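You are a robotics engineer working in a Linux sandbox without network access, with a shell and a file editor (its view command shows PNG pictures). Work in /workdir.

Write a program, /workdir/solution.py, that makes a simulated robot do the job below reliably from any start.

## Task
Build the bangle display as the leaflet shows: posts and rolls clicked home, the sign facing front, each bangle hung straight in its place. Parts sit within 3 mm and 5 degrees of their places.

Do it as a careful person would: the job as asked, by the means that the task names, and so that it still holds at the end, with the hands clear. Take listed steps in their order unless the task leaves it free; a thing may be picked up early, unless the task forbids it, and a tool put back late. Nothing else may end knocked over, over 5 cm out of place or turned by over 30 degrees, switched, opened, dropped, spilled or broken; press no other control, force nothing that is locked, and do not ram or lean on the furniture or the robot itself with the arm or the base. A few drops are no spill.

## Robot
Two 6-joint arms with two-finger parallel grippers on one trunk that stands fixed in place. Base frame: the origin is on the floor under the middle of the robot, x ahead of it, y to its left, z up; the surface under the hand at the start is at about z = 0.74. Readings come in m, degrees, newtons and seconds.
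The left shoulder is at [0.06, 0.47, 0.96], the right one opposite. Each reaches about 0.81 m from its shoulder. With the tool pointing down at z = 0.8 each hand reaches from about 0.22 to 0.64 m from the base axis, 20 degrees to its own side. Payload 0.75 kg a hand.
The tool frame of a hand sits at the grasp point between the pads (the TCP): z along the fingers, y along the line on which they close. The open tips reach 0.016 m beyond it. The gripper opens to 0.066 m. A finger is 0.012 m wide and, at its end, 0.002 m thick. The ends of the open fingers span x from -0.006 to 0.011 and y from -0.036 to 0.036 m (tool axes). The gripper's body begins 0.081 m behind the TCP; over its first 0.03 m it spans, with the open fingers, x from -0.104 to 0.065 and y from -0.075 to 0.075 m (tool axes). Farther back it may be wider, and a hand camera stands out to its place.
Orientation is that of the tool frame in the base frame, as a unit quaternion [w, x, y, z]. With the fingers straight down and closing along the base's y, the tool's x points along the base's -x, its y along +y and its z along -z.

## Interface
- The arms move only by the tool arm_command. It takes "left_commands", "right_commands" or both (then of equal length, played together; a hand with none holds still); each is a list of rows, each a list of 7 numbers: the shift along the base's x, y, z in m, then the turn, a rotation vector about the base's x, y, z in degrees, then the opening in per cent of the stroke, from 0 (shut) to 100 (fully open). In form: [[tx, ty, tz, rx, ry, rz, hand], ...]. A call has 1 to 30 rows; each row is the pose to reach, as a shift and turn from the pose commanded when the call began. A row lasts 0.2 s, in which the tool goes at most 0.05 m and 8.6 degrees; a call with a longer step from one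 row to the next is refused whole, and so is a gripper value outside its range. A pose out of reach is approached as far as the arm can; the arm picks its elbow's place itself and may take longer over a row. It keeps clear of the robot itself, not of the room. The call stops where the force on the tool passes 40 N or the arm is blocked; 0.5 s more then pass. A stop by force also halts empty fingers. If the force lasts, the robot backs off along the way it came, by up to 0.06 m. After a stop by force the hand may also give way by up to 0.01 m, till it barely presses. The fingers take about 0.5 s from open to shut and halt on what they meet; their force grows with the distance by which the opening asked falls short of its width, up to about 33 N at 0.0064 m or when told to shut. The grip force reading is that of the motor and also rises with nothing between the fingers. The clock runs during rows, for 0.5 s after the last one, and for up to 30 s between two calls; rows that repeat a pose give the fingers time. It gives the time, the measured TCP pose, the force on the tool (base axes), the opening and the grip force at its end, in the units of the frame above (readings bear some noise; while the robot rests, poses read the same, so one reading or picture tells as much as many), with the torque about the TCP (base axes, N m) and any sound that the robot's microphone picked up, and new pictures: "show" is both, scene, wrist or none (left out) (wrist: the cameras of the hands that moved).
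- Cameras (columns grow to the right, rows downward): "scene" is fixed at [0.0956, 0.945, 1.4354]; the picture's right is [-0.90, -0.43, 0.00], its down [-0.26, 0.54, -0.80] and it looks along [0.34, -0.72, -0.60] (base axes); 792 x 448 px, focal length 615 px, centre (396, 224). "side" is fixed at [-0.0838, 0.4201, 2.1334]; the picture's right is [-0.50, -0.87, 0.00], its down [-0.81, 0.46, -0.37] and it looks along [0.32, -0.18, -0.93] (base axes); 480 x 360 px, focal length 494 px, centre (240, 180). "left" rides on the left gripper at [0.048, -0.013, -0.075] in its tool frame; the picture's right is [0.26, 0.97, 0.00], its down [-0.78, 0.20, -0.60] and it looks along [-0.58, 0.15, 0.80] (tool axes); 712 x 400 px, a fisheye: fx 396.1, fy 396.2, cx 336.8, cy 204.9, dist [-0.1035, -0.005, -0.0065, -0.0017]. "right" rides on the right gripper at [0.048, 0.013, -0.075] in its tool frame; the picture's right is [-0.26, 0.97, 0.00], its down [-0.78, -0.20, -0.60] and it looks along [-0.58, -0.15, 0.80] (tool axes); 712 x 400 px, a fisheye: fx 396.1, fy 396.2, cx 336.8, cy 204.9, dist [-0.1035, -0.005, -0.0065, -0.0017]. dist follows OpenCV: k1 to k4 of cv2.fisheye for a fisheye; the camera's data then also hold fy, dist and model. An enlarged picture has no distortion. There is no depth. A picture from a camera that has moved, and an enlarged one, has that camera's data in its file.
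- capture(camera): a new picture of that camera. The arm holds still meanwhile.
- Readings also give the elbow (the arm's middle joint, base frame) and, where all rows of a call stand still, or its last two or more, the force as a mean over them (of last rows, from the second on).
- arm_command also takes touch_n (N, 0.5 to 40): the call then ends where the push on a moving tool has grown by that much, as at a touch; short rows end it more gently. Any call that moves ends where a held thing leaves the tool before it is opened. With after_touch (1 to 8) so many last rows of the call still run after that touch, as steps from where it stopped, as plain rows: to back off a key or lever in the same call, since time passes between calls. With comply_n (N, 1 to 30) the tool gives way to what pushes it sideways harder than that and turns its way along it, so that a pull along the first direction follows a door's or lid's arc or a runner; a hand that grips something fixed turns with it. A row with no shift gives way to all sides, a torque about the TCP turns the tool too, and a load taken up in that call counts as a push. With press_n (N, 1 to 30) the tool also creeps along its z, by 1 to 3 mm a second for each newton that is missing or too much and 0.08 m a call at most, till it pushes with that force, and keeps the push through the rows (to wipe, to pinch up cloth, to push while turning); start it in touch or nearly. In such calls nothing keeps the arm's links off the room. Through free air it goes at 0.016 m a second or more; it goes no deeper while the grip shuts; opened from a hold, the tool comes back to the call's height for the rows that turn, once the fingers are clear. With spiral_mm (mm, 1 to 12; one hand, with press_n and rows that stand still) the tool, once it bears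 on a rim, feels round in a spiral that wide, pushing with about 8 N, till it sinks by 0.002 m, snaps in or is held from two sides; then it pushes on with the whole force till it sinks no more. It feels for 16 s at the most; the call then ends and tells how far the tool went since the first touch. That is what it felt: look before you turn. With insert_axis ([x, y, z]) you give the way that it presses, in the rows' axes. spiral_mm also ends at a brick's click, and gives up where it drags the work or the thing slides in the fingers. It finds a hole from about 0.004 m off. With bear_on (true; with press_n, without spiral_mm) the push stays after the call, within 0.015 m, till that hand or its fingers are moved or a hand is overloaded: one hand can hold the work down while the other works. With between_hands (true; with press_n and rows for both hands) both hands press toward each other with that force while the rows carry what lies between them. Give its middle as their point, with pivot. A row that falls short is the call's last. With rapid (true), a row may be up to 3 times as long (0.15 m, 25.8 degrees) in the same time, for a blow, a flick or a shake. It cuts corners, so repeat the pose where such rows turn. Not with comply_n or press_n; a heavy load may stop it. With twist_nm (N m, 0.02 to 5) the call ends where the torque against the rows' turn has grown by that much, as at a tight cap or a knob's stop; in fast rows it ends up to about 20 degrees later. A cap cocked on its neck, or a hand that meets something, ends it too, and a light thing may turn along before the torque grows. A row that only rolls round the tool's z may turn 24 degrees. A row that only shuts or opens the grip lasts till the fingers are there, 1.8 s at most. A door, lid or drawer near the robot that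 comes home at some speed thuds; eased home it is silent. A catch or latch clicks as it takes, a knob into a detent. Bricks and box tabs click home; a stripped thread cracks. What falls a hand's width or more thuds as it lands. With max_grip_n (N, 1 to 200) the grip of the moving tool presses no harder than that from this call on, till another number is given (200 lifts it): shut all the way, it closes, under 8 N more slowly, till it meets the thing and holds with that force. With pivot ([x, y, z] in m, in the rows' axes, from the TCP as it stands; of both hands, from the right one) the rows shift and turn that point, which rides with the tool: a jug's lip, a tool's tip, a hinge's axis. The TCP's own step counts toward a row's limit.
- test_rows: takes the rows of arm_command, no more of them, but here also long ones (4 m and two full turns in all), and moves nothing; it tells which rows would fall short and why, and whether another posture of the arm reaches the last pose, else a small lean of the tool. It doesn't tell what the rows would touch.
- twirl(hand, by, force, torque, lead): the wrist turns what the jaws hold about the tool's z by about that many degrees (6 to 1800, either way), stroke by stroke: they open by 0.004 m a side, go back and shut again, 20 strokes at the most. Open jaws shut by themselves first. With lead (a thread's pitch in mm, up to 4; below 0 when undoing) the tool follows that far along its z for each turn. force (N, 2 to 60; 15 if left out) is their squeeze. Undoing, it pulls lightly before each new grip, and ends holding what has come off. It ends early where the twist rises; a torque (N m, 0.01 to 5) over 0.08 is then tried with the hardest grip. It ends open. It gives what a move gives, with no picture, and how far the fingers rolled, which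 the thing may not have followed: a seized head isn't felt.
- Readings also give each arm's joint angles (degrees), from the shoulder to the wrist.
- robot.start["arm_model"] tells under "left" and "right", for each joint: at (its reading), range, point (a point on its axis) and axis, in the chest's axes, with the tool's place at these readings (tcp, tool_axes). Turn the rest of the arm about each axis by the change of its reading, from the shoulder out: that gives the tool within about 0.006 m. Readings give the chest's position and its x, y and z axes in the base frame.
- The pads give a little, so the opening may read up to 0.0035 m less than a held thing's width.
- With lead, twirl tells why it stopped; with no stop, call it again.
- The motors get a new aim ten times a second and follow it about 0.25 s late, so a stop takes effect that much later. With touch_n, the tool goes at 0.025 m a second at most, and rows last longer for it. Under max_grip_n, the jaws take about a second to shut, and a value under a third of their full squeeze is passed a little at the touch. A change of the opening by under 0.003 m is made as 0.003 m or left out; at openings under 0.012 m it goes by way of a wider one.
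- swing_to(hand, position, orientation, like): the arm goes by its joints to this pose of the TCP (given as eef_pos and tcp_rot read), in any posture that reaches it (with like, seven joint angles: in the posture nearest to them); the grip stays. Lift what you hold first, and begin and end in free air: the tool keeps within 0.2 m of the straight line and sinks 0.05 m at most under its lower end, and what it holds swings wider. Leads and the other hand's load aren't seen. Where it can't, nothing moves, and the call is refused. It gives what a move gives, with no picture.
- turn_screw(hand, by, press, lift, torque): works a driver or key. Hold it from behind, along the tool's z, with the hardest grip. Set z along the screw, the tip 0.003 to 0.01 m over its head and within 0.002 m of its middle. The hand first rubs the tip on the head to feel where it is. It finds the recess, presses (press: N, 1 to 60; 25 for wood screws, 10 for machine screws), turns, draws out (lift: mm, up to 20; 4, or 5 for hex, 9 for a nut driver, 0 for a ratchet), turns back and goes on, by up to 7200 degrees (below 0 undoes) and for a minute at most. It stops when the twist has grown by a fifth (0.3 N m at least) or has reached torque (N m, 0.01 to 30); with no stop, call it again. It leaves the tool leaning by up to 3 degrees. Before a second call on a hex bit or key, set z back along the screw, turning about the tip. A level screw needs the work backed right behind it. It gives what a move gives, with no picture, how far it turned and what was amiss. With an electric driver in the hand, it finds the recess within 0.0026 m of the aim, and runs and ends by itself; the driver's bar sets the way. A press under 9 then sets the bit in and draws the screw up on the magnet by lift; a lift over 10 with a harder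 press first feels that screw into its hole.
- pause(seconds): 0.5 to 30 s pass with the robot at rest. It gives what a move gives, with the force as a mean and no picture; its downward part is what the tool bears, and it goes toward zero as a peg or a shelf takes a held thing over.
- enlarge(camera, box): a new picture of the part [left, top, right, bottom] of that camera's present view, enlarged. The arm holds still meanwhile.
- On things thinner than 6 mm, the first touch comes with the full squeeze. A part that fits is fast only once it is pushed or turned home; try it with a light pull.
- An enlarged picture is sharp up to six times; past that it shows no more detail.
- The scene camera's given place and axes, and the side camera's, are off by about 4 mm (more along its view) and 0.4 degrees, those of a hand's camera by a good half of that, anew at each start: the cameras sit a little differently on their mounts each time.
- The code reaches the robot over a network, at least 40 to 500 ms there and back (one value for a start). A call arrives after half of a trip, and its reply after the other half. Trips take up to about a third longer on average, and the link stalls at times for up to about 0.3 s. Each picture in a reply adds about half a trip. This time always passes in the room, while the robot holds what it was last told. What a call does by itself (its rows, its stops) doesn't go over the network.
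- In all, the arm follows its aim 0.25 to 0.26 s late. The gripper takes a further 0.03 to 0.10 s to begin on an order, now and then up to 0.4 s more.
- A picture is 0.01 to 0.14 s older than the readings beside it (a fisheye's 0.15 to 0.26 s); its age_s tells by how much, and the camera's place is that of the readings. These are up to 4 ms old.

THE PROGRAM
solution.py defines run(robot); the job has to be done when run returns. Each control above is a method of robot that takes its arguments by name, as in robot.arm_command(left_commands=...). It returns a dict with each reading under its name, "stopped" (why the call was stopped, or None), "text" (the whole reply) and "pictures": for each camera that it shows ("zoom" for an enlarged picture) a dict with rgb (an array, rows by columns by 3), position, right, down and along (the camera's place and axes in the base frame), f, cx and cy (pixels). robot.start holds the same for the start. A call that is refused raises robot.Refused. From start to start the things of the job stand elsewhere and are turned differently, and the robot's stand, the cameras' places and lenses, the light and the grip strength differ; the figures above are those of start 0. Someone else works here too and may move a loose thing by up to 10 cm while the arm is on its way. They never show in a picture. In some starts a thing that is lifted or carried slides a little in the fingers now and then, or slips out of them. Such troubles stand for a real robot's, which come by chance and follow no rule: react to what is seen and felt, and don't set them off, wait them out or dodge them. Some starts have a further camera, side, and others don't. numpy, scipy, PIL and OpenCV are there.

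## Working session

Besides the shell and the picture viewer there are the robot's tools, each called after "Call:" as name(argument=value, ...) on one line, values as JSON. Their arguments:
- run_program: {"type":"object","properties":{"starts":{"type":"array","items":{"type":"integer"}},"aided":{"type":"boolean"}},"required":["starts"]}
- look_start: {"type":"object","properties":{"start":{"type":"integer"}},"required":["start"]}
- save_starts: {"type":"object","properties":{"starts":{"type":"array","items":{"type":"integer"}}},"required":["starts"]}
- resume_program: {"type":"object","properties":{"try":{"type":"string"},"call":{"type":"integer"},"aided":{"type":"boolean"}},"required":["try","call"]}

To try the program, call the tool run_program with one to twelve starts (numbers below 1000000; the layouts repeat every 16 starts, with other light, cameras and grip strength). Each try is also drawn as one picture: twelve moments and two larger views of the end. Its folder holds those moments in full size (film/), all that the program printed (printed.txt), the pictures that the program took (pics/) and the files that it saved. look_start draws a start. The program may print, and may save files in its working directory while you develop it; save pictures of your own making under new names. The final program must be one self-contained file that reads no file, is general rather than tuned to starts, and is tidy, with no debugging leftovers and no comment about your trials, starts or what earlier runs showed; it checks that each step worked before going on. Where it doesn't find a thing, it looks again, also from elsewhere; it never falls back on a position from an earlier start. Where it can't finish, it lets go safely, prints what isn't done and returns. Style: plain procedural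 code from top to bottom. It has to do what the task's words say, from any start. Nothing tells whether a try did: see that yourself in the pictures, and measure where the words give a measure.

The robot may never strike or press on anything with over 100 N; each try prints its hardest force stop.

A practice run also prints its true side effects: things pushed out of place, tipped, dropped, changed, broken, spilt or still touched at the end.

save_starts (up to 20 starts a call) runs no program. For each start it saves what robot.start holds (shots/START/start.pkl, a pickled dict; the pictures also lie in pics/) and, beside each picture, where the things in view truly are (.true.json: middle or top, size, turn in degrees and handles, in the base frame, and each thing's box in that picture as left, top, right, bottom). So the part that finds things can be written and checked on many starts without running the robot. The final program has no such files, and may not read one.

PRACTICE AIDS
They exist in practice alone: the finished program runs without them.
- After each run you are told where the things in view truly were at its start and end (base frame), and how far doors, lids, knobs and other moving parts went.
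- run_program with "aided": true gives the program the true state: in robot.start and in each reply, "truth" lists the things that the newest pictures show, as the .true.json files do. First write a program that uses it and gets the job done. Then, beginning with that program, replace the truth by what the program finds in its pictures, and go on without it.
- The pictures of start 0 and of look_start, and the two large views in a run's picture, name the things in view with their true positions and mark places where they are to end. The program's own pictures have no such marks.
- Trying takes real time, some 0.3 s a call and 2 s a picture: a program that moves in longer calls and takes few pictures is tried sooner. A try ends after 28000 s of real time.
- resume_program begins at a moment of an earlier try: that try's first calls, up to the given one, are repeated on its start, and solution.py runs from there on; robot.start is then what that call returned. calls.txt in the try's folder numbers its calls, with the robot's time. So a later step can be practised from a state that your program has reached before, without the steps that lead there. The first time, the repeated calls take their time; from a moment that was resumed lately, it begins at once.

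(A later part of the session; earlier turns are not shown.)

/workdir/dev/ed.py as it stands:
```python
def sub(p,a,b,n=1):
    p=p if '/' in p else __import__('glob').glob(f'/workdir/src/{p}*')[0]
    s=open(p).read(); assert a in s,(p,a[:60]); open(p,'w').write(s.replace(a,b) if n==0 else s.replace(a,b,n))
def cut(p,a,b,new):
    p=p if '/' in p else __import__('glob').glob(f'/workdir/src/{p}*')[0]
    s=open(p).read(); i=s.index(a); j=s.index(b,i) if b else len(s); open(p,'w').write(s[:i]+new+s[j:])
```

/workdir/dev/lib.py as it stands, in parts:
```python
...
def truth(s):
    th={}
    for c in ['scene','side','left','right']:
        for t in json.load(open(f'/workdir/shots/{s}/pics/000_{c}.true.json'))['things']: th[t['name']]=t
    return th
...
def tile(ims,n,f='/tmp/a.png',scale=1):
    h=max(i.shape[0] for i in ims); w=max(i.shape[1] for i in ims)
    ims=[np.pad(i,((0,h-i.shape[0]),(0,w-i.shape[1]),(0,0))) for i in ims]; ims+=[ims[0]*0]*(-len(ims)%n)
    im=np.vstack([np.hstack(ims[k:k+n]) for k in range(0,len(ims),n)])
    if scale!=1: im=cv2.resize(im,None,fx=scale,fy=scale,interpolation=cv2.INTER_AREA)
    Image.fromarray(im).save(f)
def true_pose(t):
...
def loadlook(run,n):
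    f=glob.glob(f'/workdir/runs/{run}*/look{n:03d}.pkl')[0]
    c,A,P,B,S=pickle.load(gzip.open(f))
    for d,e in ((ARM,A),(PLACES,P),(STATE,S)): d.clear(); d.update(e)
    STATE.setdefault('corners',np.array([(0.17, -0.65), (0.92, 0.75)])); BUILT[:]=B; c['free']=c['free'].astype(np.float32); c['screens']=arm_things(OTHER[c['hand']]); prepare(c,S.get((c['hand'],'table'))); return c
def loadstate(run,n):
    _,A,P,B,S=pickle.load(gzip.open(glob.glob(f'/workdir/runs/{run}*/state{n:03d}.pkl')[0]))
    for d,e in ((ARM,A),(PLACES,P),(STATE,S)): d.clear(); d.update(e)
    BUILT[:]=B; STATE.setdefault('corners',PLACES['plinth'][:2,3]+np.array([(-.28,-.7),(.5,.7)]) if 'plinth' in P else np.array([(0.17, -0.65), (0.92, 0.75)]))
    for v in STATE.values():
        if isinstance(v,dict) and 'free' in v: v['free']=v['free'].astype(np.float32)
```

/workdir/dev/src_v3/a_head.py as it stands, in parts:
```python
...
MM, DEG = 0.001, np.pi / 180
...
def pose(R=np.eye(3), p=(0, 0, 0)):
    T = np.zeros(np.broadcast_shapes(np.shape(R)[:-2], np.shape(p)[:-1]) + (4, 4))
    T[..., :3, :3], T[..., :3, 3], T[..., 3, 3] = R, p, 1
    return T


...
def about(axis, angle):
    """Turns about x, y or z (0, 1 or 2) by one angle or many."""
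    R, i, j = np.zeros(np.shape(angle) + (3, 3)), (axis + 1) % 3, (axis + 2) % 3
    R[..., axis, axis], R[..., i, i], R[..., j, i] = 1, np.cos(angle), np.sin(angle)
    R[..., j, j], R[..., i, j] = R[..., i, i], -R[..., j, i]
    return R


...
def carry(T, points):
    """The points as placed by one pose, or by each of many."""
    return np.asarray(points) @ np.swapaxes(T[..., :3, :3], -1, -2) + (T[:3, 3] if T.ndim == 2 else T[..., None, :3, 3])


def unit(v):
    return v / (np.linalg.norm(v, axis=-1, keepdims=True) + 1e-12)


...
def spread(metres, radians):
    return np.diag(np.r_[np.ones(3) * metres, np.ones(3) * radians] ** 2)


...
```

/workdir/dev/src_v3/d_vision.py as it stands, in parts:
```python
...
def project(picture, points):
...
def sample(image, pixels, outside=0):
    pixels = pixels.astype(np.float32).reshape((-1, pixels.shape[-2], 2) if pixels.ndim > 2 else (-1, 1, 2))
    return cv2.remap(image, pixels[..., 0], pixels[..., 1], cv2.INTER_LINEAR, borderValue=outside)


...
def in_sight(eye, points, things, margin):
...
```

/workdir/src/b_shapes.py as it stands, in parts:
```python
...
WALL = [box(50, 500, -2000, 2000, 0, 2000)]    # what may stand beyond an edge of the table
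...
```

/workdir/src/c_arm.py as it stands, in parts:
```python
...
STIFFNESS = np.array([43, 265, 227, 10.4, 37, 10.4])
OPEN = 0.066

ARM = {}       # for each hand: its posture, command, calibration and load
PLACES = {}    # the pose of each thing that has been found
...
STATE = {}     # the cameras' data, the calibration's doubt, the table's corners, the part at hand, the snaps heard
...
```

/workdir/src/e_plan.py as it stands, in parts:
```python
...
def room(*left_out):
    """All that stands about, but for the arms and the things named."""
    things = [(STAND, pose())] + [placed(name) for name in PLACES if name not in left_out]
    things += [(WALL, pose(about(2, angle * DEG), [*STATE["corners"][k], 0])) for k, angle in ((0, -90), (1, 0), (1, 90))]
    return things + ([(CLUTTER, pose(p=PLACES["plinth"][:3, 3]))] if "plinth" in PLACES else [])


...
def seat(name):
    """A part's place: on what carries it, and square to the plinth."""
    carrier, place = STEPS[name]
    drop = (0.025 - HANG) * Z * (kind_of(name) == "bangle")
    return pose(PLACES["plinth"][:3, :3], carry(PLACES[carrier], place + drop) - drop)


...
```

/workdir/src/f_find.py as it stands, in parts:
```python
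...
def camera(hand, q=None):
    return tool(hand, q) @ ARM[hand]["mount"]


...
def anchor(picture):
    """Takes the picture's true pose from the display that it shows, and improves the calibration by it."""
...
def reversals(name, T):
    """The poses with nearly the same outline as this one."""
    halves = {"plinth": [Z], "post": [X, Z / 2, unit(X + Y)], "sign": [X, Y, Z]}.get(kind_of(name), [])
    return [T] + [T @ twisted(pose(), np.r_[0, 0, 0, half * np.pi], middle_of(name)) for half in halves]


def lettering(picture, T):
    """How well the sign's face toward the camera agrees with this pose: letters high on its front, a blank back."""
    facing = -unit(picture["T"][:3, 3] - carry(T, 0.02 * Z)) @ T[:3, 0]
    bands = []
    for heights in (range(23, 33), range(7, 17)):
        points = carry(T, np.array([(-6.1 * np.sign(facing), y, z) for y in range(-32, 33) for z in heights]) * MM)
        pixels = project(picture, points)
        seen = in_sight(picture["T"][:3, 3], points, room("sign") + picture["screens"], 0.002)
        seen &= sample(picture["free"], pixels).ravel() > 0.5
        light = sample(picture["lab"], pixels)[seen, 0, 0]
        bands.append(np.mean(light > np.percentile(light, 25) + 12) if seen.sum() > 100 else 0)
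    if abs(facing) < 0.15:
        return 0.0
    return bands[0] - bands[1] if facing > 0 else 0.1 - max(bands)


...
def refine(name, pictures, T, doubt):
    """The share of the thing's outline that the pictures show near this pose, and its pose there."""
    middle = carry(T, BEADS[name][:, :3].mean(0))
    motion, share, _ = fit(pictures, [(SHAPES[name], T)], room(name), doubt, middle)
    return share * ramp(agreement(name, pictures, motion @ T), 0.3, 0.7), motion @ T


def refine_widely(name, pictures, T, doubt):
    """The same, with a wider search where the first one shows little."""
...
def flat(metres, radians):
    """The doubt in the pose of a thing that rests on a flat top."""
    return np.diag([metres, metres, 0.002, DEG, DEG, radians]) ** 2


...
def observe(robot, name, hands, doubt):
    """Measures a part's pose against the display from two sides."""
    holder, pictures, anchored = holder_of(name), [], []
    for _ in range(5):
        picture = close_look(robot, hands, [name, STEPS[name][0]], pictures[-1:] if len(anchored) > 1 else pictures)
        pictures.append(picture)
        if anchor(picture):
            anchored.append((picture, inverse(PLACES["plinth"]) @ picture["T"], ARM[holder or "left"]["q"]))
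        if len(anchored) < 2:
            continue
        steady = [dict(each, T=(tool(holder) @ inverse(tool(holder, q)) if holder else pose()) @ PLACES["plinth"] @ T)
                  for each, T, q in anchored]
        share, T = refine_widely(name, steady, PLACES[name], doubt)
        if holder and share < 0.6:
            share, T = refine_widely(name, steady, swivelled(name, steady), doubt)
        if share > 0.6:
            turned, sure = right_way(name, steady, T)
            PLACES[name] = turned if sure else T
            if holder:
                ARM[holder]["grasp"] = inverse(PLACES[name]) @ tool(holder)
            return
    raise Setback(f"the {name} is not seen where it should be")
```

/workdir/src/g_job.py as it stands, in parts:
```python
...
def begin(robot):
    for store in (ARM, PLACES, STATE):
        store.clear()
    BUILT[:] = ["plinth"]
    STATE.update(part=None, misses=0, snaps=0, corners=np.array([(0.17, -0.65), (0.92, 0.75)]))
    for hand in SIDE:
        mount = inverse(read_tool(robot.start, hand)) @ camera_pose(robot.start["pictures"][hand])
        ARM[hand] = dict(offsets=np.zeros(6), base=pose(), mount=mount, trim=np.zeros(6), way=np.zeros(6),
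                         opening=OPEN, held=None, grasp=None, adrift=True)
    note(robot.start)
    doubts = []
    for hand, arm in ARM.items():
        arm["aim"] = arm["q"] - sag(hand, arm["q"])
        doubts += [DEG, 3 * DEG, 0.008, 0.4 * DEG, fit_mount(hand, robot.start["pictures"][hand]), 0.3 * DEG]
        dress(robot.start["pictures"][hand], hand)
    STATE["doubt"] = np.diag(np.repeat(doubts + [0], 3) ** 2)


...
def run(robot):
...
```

```bash
cd /workdir && dev/lg 020_start165 21 100 "anchor|found|left \[|right \["; echo; dev/lg 020_start165 225 310 "anchor"
```

```text
 21 table [-0.26 -0.7 0.53 0.7]
 21 build_in sign t=56
 21 locate sign t=56
 23 located sign [293. 97. 760.] err [0. -2. 0.] z [0.01 0.03 -1.] o023_001
 23 pick sign t=70
 23 choice left z [-0.44 0.19 -0.88] y [0.35 0.94 0.03] at [0. 9. 2.] [-51. 50. 62. -12. 93. -31.]
 28 refine sign 1 1.00 [-2.2 2.08 2.53]mm [-1.73 0.51 0.14]deg o028_002
 31 ease 2 [-0.12 -0.09 -0.4]mm [0.05 0.2 0.2]deg trim [0. 0. 0. 0. 0. 0.]
 32 grip left 0 -> 10.9 33.4
 33 put sign t=101
 33 pass_on sign t=101
 39 refine sign 1 0.88 [1.87 3.55 -1.96]mm [-0.45 -1.34 -0.18]deg o039_003
 42 ease 2 [0.77 0.31 -1.12]mm [0.15 0.21 -0.25]deg trim [0. 0. 0. 0. 0. 0.]
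 43 grip right 0 -> 10.9 32.3
 43 let_go left t=135
 44 grip left 27 -> 26.7 0.0
 52 ease 1 [-0.71 -0.2 0.]mm [-0.08 -0.24 0.16]deg trim [0. 0. 0. 0. 0. 0.]
 57 refine sign 2 0.89 [-2.02 -1.32 4.12]mm [-0.34 -0.37 -0.29]deg o057_004
 57 observed sign [-0.91 -4.73 72.58]mm [-0.46 -173.97 -9.43]deg truth ([0.398, 0.047, 0.802], -90.0, 171)
 57 SETBACK the sign sits askew in the fingers
 57 free_hands t=196
 59 build_in sign t=207
 59 put sign t=207
 59 pass_on sign t=207
 64 refine sign 1 0.91 [-9.33 0.74 1.29]mm [-0.3 0.59 -0.53]deg o064_005
 67 ease 2 [-0.06 0.31 -0.35]mm [-0.19 0.38 0.18]deg trim [0. 0. 0. 0. 0. 0.]
 68 grip left 0 -> 10.9 32.8
 68 let_go right t=238
 69 grip right 27 -> 26.7 0.1
 77 ease 1 [0.55 0.44 -0.49]mm [-0.21 -0.05 0.25]deg trim [0. 0. 0. 0. 0. 0.]
 82 refine sign 2 0.72 [0.43 -1.35 -0.66]mm [-0.48 -0.8 0.11]deg o082_006
 82 observed sign [-1.94 -1.99 28.44]mm [-7.29 5.36 0.29]deg truth ([0.4, 0.052, 0.796], -89.0, 9)
 83 ease 1 [-0.5 -0.43 0.01]mm [-0.13 -0.02 -0.1]deg trim [0. 0. 0. 0. 0. 0.]
 85 bear 2 42 part-seat [0.36 -0.51 1.64]mm [0.11 -0.43 -0.49]deg F[-4.3 6.6 6.9] w10.9
 86 bear 0 5 part-seat [0.55 -0.49 1.53]mm [0.1 -0.45 -0.57]deg F[-1.4 4.7 6.5] w10.9
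 86 let_go left t=313
 87 grip left 27 -> 26.7 0.1
 94 refine sign 2 0.94 [-1.24 -0.1 0.2]mm [0.03 0.23 -0.01]deg o094_007
 94 observed sign [-0.29 -0.47 0.2]mm [0.03 0.23 0.17]deg truth ([0.401, 0.051, 0.77], -90.0, 0)
 94 build_in short post t=343
 94 locate short post t=343
 96 located short post [511. 207. 747.] err [-1. 3. 0.] z [0.53 0.85 -0.] o096_008
 96 pick short post t=351
 96 choice left z [-0.25 -0.4 -0.88] y [0.85 -0.53 0.] at [-12. 0. 61.] [-17. 50. 66. -28. 73. 113.]

225 bear 6 2 part-seat [-0.54 0.87 1.79]mm [1.53 1.88 -1.37]deg F[-0.3 -3.3 12.9] w22.9
226 bear 8 2 part-seat [-2.08 2.42 1.56]mm [2.32 2.68 -1.61]deg F[1.2 1. 16.1] w22.9
227 >> arm_command ['heard: snap']
227 bear 10 2 part-seat [-9.58 7.27 0.62]mm [3.16 3.98 -1.41]deg F[0.4 1.3 19.1] w23.2
228 bear 0.0 3 part-seat [1.47 0.33 -0.26]mm [0.2 0.28 -0.63]deg F[-6.3 -8.7 1.5] w22.9
228 let_go right t=807
229 grip right 39 -> 38.7 0.1
238 refine tall post 2 0.95 [0.22 0.2 0.15]mm [0.33 0.28 -0.72]deg o238_023
238 observed tall post [0.27 0.13 0.15]mm [0.33 0.28 -0.75]deg truth ([0.501, 0.05, 0.838], 90.0, 0)
238 build_in black roll t=839
238 locate black roll t=839
240 located black roll [440. 280. 759.] err [-1. 1. 0.] z [0. -0. 1.] o240_024
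240 pick black roll t=844
240 choice left z [0. -0.24 -0.97] y [1. 0.01 -0.] at [-0. -2. 34.] [-20. 24. 108. -18. 44. 81.]
244 refine black roll 1 0.99 [0.81 -0.83 0.29]mm [0.17 0.04 -0.17]deg o244_025
247 ease 2 [0.59 -0.3 -0.49]mm [-0.05 0. 0.2]deg trim [0. 0. 0. 0. 0. 0.]
248 grip left 0 -> 24.5 32.4
249 put black roll t=872
252 ease 1 [0.41 0.31 -0.35]mm [-0.05 0.02 -0.16]deg trim [0. 0. 0. 0. 0. 0.]
257 refine black roll 2 0.87 [-1.07 1.82 0.8]mm [0.09 0.77 -0.32]deg o257_026
257 observed black roll [-0.99 3.72 46.57]mm [0.35 1.14 -0.36]deg truth ([0.435, 0.053, 0.906], -90.0, 1)
258 ease 1 [1.12 0.68 -1.07]mm [0.15 -0.36 0.13]deg trim [0. 0. 0. 0. 0. 0.]
262 refine black roll 2 0.54 [0.86 -0.29 -3.86]mm [0.55 1.05 0.56]deg o262_027
262 refine black roll 2 0.45 [0.53 -0.35 -3.96]mm [0.06 4.06 -0.86]deg o262_028
266 refine black roll 3 0.52 [-0.11 -0.03 -0.42]mm [-0.29 1.78 -0.25]deg o266_029
266 refine black roll 3 0.52 [-0.11 0.01 -0.42]mm [-0.29 1.77 -0.25]deg o266_030
269 refine black roll 4 0.51 [-0.57 -0.07 1.29]mm [-0.41 1.01 0.01]deg o269_031
269 refine black roll 4 0.51 [-0.57 -0.07 1.29]mm [-0.41 1. 0.01]deg o269_032
273 refine black roll 5 0.46 [-0.41 -0.35 0.96]mm [-0.73 0.05 0.28]deg o273_033
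273 refine black roll 5 0.54 [-0.26 -0.21 0.35]mm [-0.1 -1.05 0.]deg o273_034
273 SETBACK the black roll is not seen where it should be
273 free_hands t=989
276 build_in black roll t=1007
276 put black roll t=1007
278 ease 1 [-0.38 0.07 -1.07]mm [0.07 -0.32 -0.25]deg trim [0. 0. 0. 0. 0. 0.]
283 refine black roll 2 0.83 [-0.85 -0.42 -0.23]mm [-0.33 2.92 -0.31]deg o283_035
283 observed black roll [-1.7 1.86 44.14]mm [0.2 3.08 -0.55]deg truth ([0.434, 0.052, 0.904], -90.0, 2)
284 ease 1 [0.87 0.09 -1.2]mm [0.15 -0.12 -0.05]deg trim [0. 0. 0. 0. 0. 0.]
289 refine black roll 2 0.80 [-0.4 0.19 0.41]mm [-0.04 0.48 0.12]deg o289_036
289 observed black roll [-0.66 1.68 44.44]mm [0.26 0.86 0.1]deg truth ([0.435, 0.051, 0.904], -89.0, 1)
290 ease 1 [0.16 -0.6 -1.35]mm [0.11 -0.14 0.11]deg trim [0. 0. 0. 0. 0. 0.]
295 refine black roll 2 0.77 [0.22 -0.34 0.52]mm [0.07 -2.91 0.04]deg o295_037
295 observed black roll [0.36 1.73 16.94]mm [0.34 -2.55 0.19]deg truth ([0.435, 0.052, 0.876], -89.0, 1)
296 ease 1 [0.31 -0.54 -0.29]mm [-0.16 -0.06 -0.15]deg trim [0. 0. 0. 0. 0. 0.]
297 bear 1 8 part-seat [0.43 -0.14 2.73]mm [0.03 -0.06 -0.21]deg F[0.8 -1.1 4.] w24.5
298 bear 2 5 part-seat [0.78 -0.75 1.28]mm [-0.24 -0.32 -0.26]deg F[0.4 -2. 9.9] w24.5
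299 bear 4 2 part-seat [0.48 -0.63 1.28]mm [-0.25 -0.2 -0.43]deg F[-2.3 1. 9.7] w24.5
300 bear 6 2 part-seat [0.43 -0.4 1.28]mm [-0.16 -0.28 -0.42]deg F[-5.1 3.8 10.6] w24.5
301 bear 8 2 part-seat [0.14 0.03 1.1]mm [0.12 -0.53 -0.71]deg F[-4.4 2.4 11.4] w24.5
302 bear 10 2 part-seat [0.27 0.01 1.08]mm [0.18 -0.61 -0.7]deg F[1.3 -3.3 15.5] w24.5
303 bear 12 2 part-seat [0.13 0.04 1.]mm [0.28 -0.51 -0.64]deg F[-4.5 2.2 16.1] w24.5
304 bear 14 2 part-seat [0.13 0.16 0.98]mm [0.12 -0.71 -0.77]deg F[2.4 -3.9 19.4] w24.5
305 bear 16 2 part-seat [-0. 0.2 0.98]mm [0.21 -0.77 -0.76]deg F[2.2 -3.3 20.2] w24.5
306 bear 18 2 part-seat [-0.17 0.36 0.9]mm [0.29 -0.7 -0.77]deg F[0.5 -3. 21.3] w24.5
307 >> arm_command ['heard: snap']
307 bear 20 2 part-seat [-0.2 0.5 -0.]mm [0.55 -0.94 -0.9]deg F[2.2 -4.3 22.5] w24.5
308 bear 0.0 3 part-seat [-0.23 -0.02 0.2]mm [0.03 -0.43 -0.56]deg F[1.3 -1.5 5.3] w24.5
308 let_go left t=1107
309 grip left 40 -> 40.6 0.0
```

```bash
cd /workdir && dev/lg 020_start168 355 385 "anchor"; echo;  dev/lg 020_start173 84 112 "anchor|refine"; echo; dev/lg 020_start187 84 100 "anchor|refine"
```

```text
356 refine green bangle 1 0.75 [-0.01 -0.05 0.17]mm [-0.12 0.02 -0.]deg o356_042
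359 ease 2 [0.25 0.57 0.32]mm [-0. 0.02 -0.05]deg trim [0. 0. 0. 0. 0. 0.]
360 grip left 0 -> 9.7 33.4
361 put green bangle t=1303
361 pass_on green bangle t=1303
366 refine green bangle 1 0.75 [-7.14 -0.9 8.39]mm [0.42 -0.25 1.08]deg o366_043
370 ease 3 [-1.02 0.09 -0.84]mm [-0.08 0.12 0.11]deg trim [-0.07 -0. 0.18 0.21 -0.12 -0.32]
371 grip right 0 -> 0.0 25.9
371 SETBACK the grip missed the green bangle
371 free_hands t=1336
371 let_go right t=1336
372 grip right 16 -> 15.8 0.1
375 build_in green bangle t=1351
375 put green bangle t=1351
375 pass_on green bangle t=1351
379 refine green bangle 1 0.56 [4.5 0.42 -1.53]mm [-2.42 2.97 -3.63]deg o379_044
383 ease 3 [0.03 -0.08 1.18]mm [-0.24 0.05 0.08]deg trim [-0.11 0.04 -0.09 0.14 0.23 -0.19]
384 grip right 0 -> 9.7 32.7
384 let_go left t=1380
385 grip left 26 -> 25.9 0.0

 87 observed short post [1.34 -1.16 27.05]mm [0.2 -0.11 0.27]deg truth ([0.486, 0.05, 0.826], 90.0, 0)
 89 ease 2 [0.11 0.08 -0.65]mm [-0.16 0.03 -0.13]deg trim [0.01 -0.03 0.19 -0.01 0.15 -0.08]
 90 bear 1 8 part-seat [0.37 -0.21 6.4]mm [-0.46 0.16 0.09]deg F[-1.1 2.8 3.9] w16.8
 91 bear 2 5 part-seat [0.47 -0.4 2.53]mm [-1.03 0.14 0.66]deg F[-3. 2.3 6.7] w16.8
 92 bear 4 2 part-seat [0.57 -0.46 2.48]mm [-1.47 0.46 1.19]deg F[-0.3 0.9 9.] w16.8
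 93 bear 6 2 part-seat [0.77 -0.68 2.42]mm [-1.92 0.46 1.42]deg F[0.3 -0.5 11.1] w16.8
 94 bear 8 2 part-seat [0.19 -1.13 2.39]mm [-2.53 1.03 1.84]deg F[1. 0.5 15.1] w16.8
 95 bear 10 2 part-seat [-0.88 -1.16 2.36]mm [-3.05 1.66 2.31]deg F[2. 0.8 17.9] w16.9
 96 >> arm_command ['heard: snap']
 96 bear 12 2 part-seat [-1.47 -1.9 1.56]mm [-3.66 2.32 2.73]deg F[1.6 0.3 20.2] w17.0
 97 >> arm_command ['heard: pop']
 97 bear 0.0 3 part-seat [0.8 -1.76 0.95]mm [-0.98 -0.02 0.4]deg F[0.6 -0.2 -0.3] w16.9
 97 let_go left t=301
 98 >> arm_command ['heard: snap']
 98 grip left 33 -> 32.9 0.0
107 observed short post [0.14 0.02 0.15]mm [0.03 0.11 0.26]deg truth ([0.485, 0.05, 0.8], 90.0, 0)
107 build_in tall post t=338
107 locate tall post t=338
109 located tall post [486. -214. 748.] err [4. 3. 0.] z [0.08 -1. 0.] o109_011
109 pick tall post t=346
109 choice right z [0. -0. -1.] y [-1. -0.08 -0.] at [-8. 0. 62.] [35. 42. 77. -5. 63. -61.]

 84 bear 2 5 part-seat [-0.16 -0.25 1.6]mm [-0.91 0.44 0.4]deg F[-6.2 5. 7.] w16.9
 85 bear 4 2 part-seat [-0.1 -0.24 1.48]mm [-1.3 0.55 0.82]deg F[-1.1 1.3 8.] w16.9
 86 bear 6 2 part-seat [-0.73 -0.51 1.58]mm [-1.8 1.04 1.19]deg F[0.6 -0.2 11.2] w16.9
 87 bear 8 2 part-seat [-0.95 -0.94 1.47]mm [-2.32 1.32 1.41]deg F[2.2 -1.2 13.4] w16.9
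 88 bear 10 2 part-seat [-1.88 -1.3 1.01]mm [-3.24 2. 2.05]deg F[2.2 -0.7 14.9] w16.9
 89 >> arm_command ['heard: snap']
 89 bear 12 2 part-seat [-2.89 -1.43 -0.21]mm [-3.97 2.69 2.43]deg F[-0.3 2.3 17.9] w17.2
 90 bear 0.0 3 part-seat [-0.95 -0.26 -0.21]mm [-0.75 0.43 0.36]deg F[1.1 -2.4 0.4] w16.9
 90 let_go left t=264
 91 >> arm_command ['heard: pop']
 91 grip left 33 -> 32.8 0.1
100 observed short post [0.05 0.32 1.68]mm [-0.01 0. 0.13]deg truth ([0.585, 0.051, 0.801], 90.0, 0)
100 press_home short post t=293
```

```bash
cd /workdir && python3 - <<'E'
exec(open('dev/lib.py').read())
d='runs/020_start165/'
a=cv2.imread(glob.glob(d+'o023_001*')[0])[...,::-1]; b=cv2.imread(glob.glob(d+'o273_034*')[0])[...,::-1]
b=[b[:,k*712:(k+1)*712] for k in range(5)]
tile([a]+b,3,scale=.62)
c=loadlook('020_start165',23); loadstate('020_start165',23); c['T']=camera(c['hand'],c['q']); anchor(c)
T=PLACES['sign']
for U in reversals('sign',T):
    s,V=refine('sign',[c],U,spread(.002,DEG)); print(V[:3,0],V[:3,2],round(s,2),lettering(c,V), -unit(c['T'][:3,3]-V[:3,3])@V[:3,0])
E
```

```text
[0.35 0.94 0.03] [ 0.01  0.03 -1.  ] 0.87 0.2784615384615385 0.6799638413220508
[0.35 0.94 0.03] [-0.01 -0.03  1.  ] 0.88 -0.24307692307692308 0.5825745007212246
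[-0.35 -0.94 -0.03] [-0.01 -0.03  1.  ] 0.88 -0.14307692307692307 -0.5825822726350478
[-0.35 -0.94 -0.03] [ 0.01  0.03 -1.  ] 0.88 -0.18000000000000002 -0.6799787415804965
```

View /tmp/a.png

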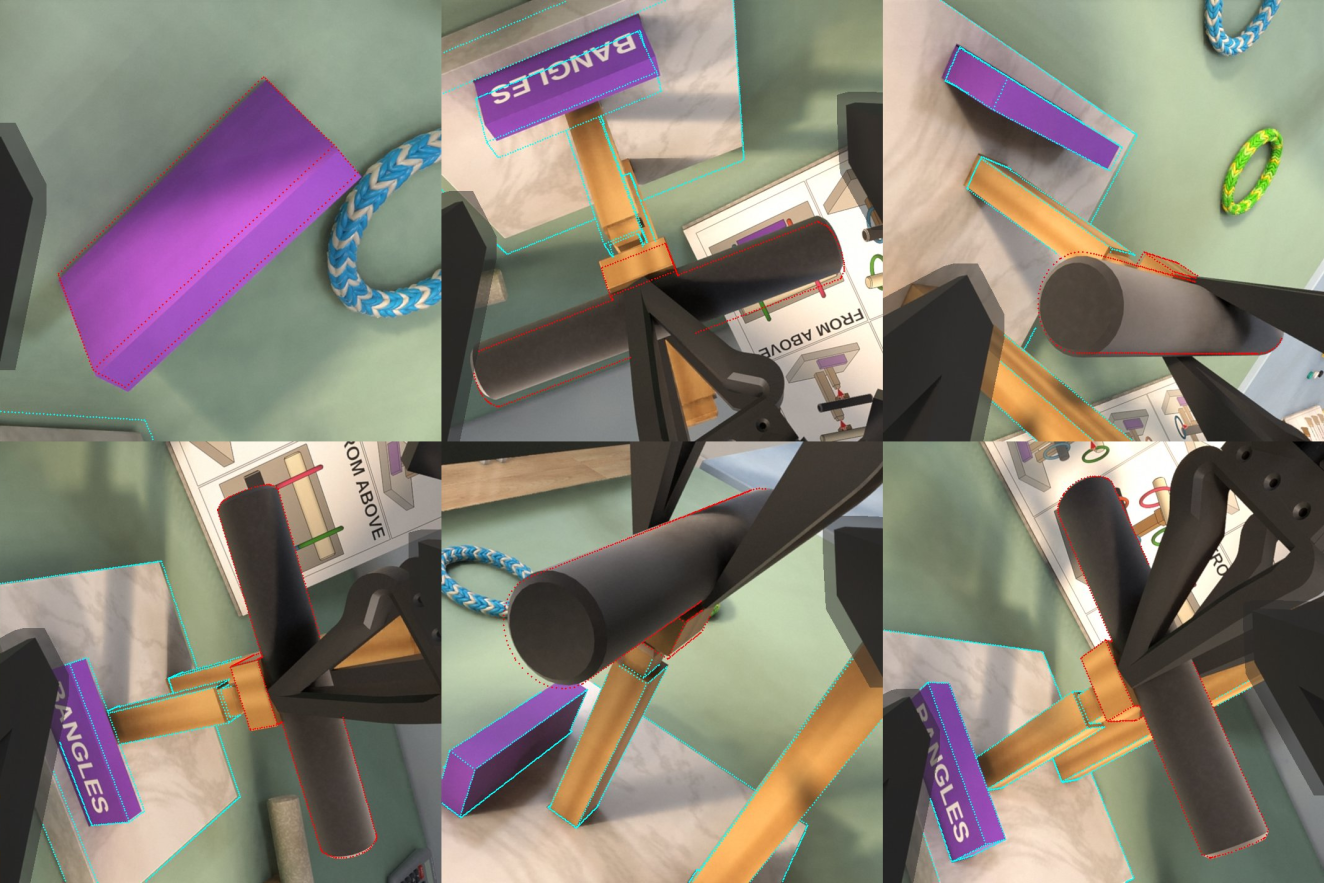

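```bash
cd /workdir && cat > dev/letters.py <<'E'
exec(open('dev/lib.py').read())
import re
old=lettering
def new(picture, T):
    facing = -unit(picture["T"][:3, 3] - carry(T, 0.02 * Z)) @ T[:3, 0]
    bands = []
    for heights in (range(23, 33), range(7, 17)):
        points = carry(T, np.array([(-6.1 * np.sign(facing), y, z) for y in range(-32, 33) for z in heights]) * MM)
        pixels = project(picture, points)
        seen = in_sight(picture["T"][:3, 3], points, room("sign") + picture["screens"], 0.002)
        seen &= sample(picture["free"], pixels).ravel() > 0.5
        light = sample(picture["lab"][..., 0], pixels).reshape(65, 10)
        strokes = cv2.morphologyEx(light, cv2.MORPH_TOPHAT, np.ones((11, 1))).ravel() > 10
        bands.append(strokes[seen].mean() if seen.sum() > 100 else 0)
    if abs(facing) < 0.15:
        return 0.0
    return bands[0] - bands[1] if facing > 0 else 0.1 - max(bands)
out=[]
for d in sorted(glob.glob('runs/'+sys.argv[1])):
    L=open(d+'/log.txt').read().split('\n'); run=d[5:]
    n0=[int(l.split()[0]) for l in L if 'located sign' in l][0]
    n1=[int(l.split()[0]) for l in L if 'build_in short post' in l]
    looks=sorted(int(f[-7:-4]) for f in glob.glob(d+'/look*.pkl'))
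    for n,kind in [(n0,'table')]+([(k,'slot') for k in [k for k in looks if k<=n1[0]][-2:]] if n1 else []):
        c=loadlook(run,n); anchor(c)
        if kind=='table':
            tp=true_pose(truth(int(run.split('start')[1])%16)['name sign'])[0]
            s,T=refine_widely('sign',[c],tp,flat(.004,3*DEG))
            if s<.7: continue
        else: T=seat('sign')
        Vs=[refine('sign',[c],U,spread(.002,DEG))[1] for U in reversals('sign',T)]
        m=[]
        for f in (old,new):
            v=np.array([f(c,V)+.03*V[2,2] for V in Vs]); m.append(v[0]-v[1:].max())
        out.append(m)
        if min(m)<0.055: print(run,n,kind,np.array(m),round(-unit(c["T"][:3, 3] - carry(T, 0.02 * Z)) @ T[:3, 0],2))
out=np.array(out); print(len(out),(out>.045).sum(0),(out<-.045).sum(0))
E
export OMP_NUM_THREADS=1 OPENBLAS_NUM_THREADS=1; (python3 dev/letters.py '01[78]_*' > /tmp/t1.txt 2>&1 & python3 dev/letters.py '0[12][90]_start1[4-9]?' > /tmp/t2.txt 2>&1; wait); cat /tmp/t1.txt /tmp/t2.txt
```

```text
72 [72 72] [0 0]
020_start165 23 table [-0.36  0.06] -0.63
70 [69 70] [1 0]
```

```bash
cd /workdir && cat > /tmp/e.py <<'E'
exec(open('/workdir/dev/ed.py').read())
sub('f','''        light = sample(picture["lab"], pixels)[seen, 0, 0]
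        bands.append(np.mean(light > np.percentile(light, 25) + 12) if seen.sum() > 100 else 0)
''','''        light = sample(picture["lab"], pixels)[..., 0].reshape(65, 10)
        strokes = cv2.morphologyEx(light, cv2.MORPH_TOPHAT, np.ones((11, 1))).ravel() > 10
        bands.append(strokes[seen].mean() if seen.sum() > 100 else 0)
''')
sub('f','''                  for each, T, q in anchored]''','''                  for each, T, q in anchored[-2:]]''')
sub('g','STATE.update(part=None, misses=0, snaps=0, corners=np.array([(0.17, -0.65), (0.92, 0.75)]))','STATE.update(part=None, misses=0, snaps=0, corners=WORKSPACE)')
sub('c','''OPEN = 0.066
''','''OPEN = 0.066
WORKSPACE = np.array([(0.17, -0.65), (0.92, 0.65)])    # what the arms cover; it stands for the table till that is seen
''')
sub('e','''    things += [(WALL, pose(about(2, angle * DEG), [*STATE["corners"][k], 0])) for k, angle in ((0, -90), (1, 0), (1, 90))]
''','''    things += [(WALL, pose(about(2, quarters * np.pi / 2), [*STATE["corners"][corner], 0]))
               for corner, quarters in ((0, -1), (1, 0), (1, 1))]
''')
s=open('/workdir/src/c_arm.py').read().rstrip('\n')+'\n\n\n'; open('/workdir/src/c_arm.py','w').write(s)
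E
python3 /tmp/e.py; cat src/*.py > /tmp/sol.py; awk 'length>120{print FILENAME": "FNR": "length}' src/*.py; python3 -m pyflakes /tmp/sol.py 2>&1 | head; python3 -m pycodestyle --max-line-length=120 /tmp/sol.py 2>&1 | head; grep -n -B3 "^# ------" /tmp/sol.py | cut -c1-80 | head -70; python3 - <<'E'
import ast,re
s=open('/tmp/sol.py').read(); t=ast.parse(s)
names=[n.name for n in t.body if isinstance(n,(ast.FunctionDef,ast.ClassDef))]+[x.id for n in t.body if isinstance(n,ast.Assign) for tt in n.targets for x in ast.walk(tt) if isinstance(x,ast.Name)]
print([n for n in names if len(re.findall(r'\b'+n+r'\b',s))<2])
E
```

```text
python3.13: No module named pyflakes
python3.13: No module named pycodestyle
4-from scipy.spatial import ConvexHull
5-from scipy.spatial.transform import Rotation
6-
7:# ---------------------------------------------------------------- poses
--
101-def ramp(value, low, high):
102-    return np.clip((value - low) / (high - low), 0, 1)
103-
104:# ---------------------------------------------------------------- shapes (g
--
248-FINGER_BEADS = np.r_[finger_beads(-1), finger_beads(1)]
249-
250-
251:# ---------------------------------------------------------------- the arms
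--
470-
471-
472-
473:# ---------------------------------------------------------------- fitting s
--
729-    return motion, share, left
730-
731-
732:# ---------------------------------------------------------------- ways thro
--
904-        go(robot, hand, PARK[hand], OPEN)
905-
906-
907:# ---------------------------------------------------------------- grasps
--
1158-    return min(choices, key=score)
1159-
1160-
1161:# ---------------------------------------------------------------- looking
--
1319-    return look(robot, hand, np.concatenate([carry(PLACES[name], marks_of(n
1320-
1321-
1322:# ---------------------------------------------------------------- finding 
--
1699-    raise Setback(f"the {name} is not seen where it should be")
1700-
1701-
1702:# ---------------------------------------------------------------- taking a
--
1801-        let_go(robot, hand)
1802-
1803-
1804:# ---------------------------------------------------------------- putting 
--
1934-    PLACES[name] = seat(name)
1935-
1936-
1937:# ---------------------------------------------------------------- the job
['run']
```

```bash
cd /workdir && python3 - <<'E'
import glob,re
for f in sorted(glob.glob('src/*.py')):
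    s=open(f).read().strip('\n')+'\n'
    open(f,'w').write(s+('' if f.endswith('g_job.py') else '\n\n'))
E
cat > dev/clean <<'E'
#!/bin/bash
cd /workdir; cat src/*.py > solution.py; python3 -c "exec(open('solution.py').read())"; wc -l solution.py; md5sum solution.py
E
chmod +x dev/clean; dev/mk
```

```text
(no output)
```

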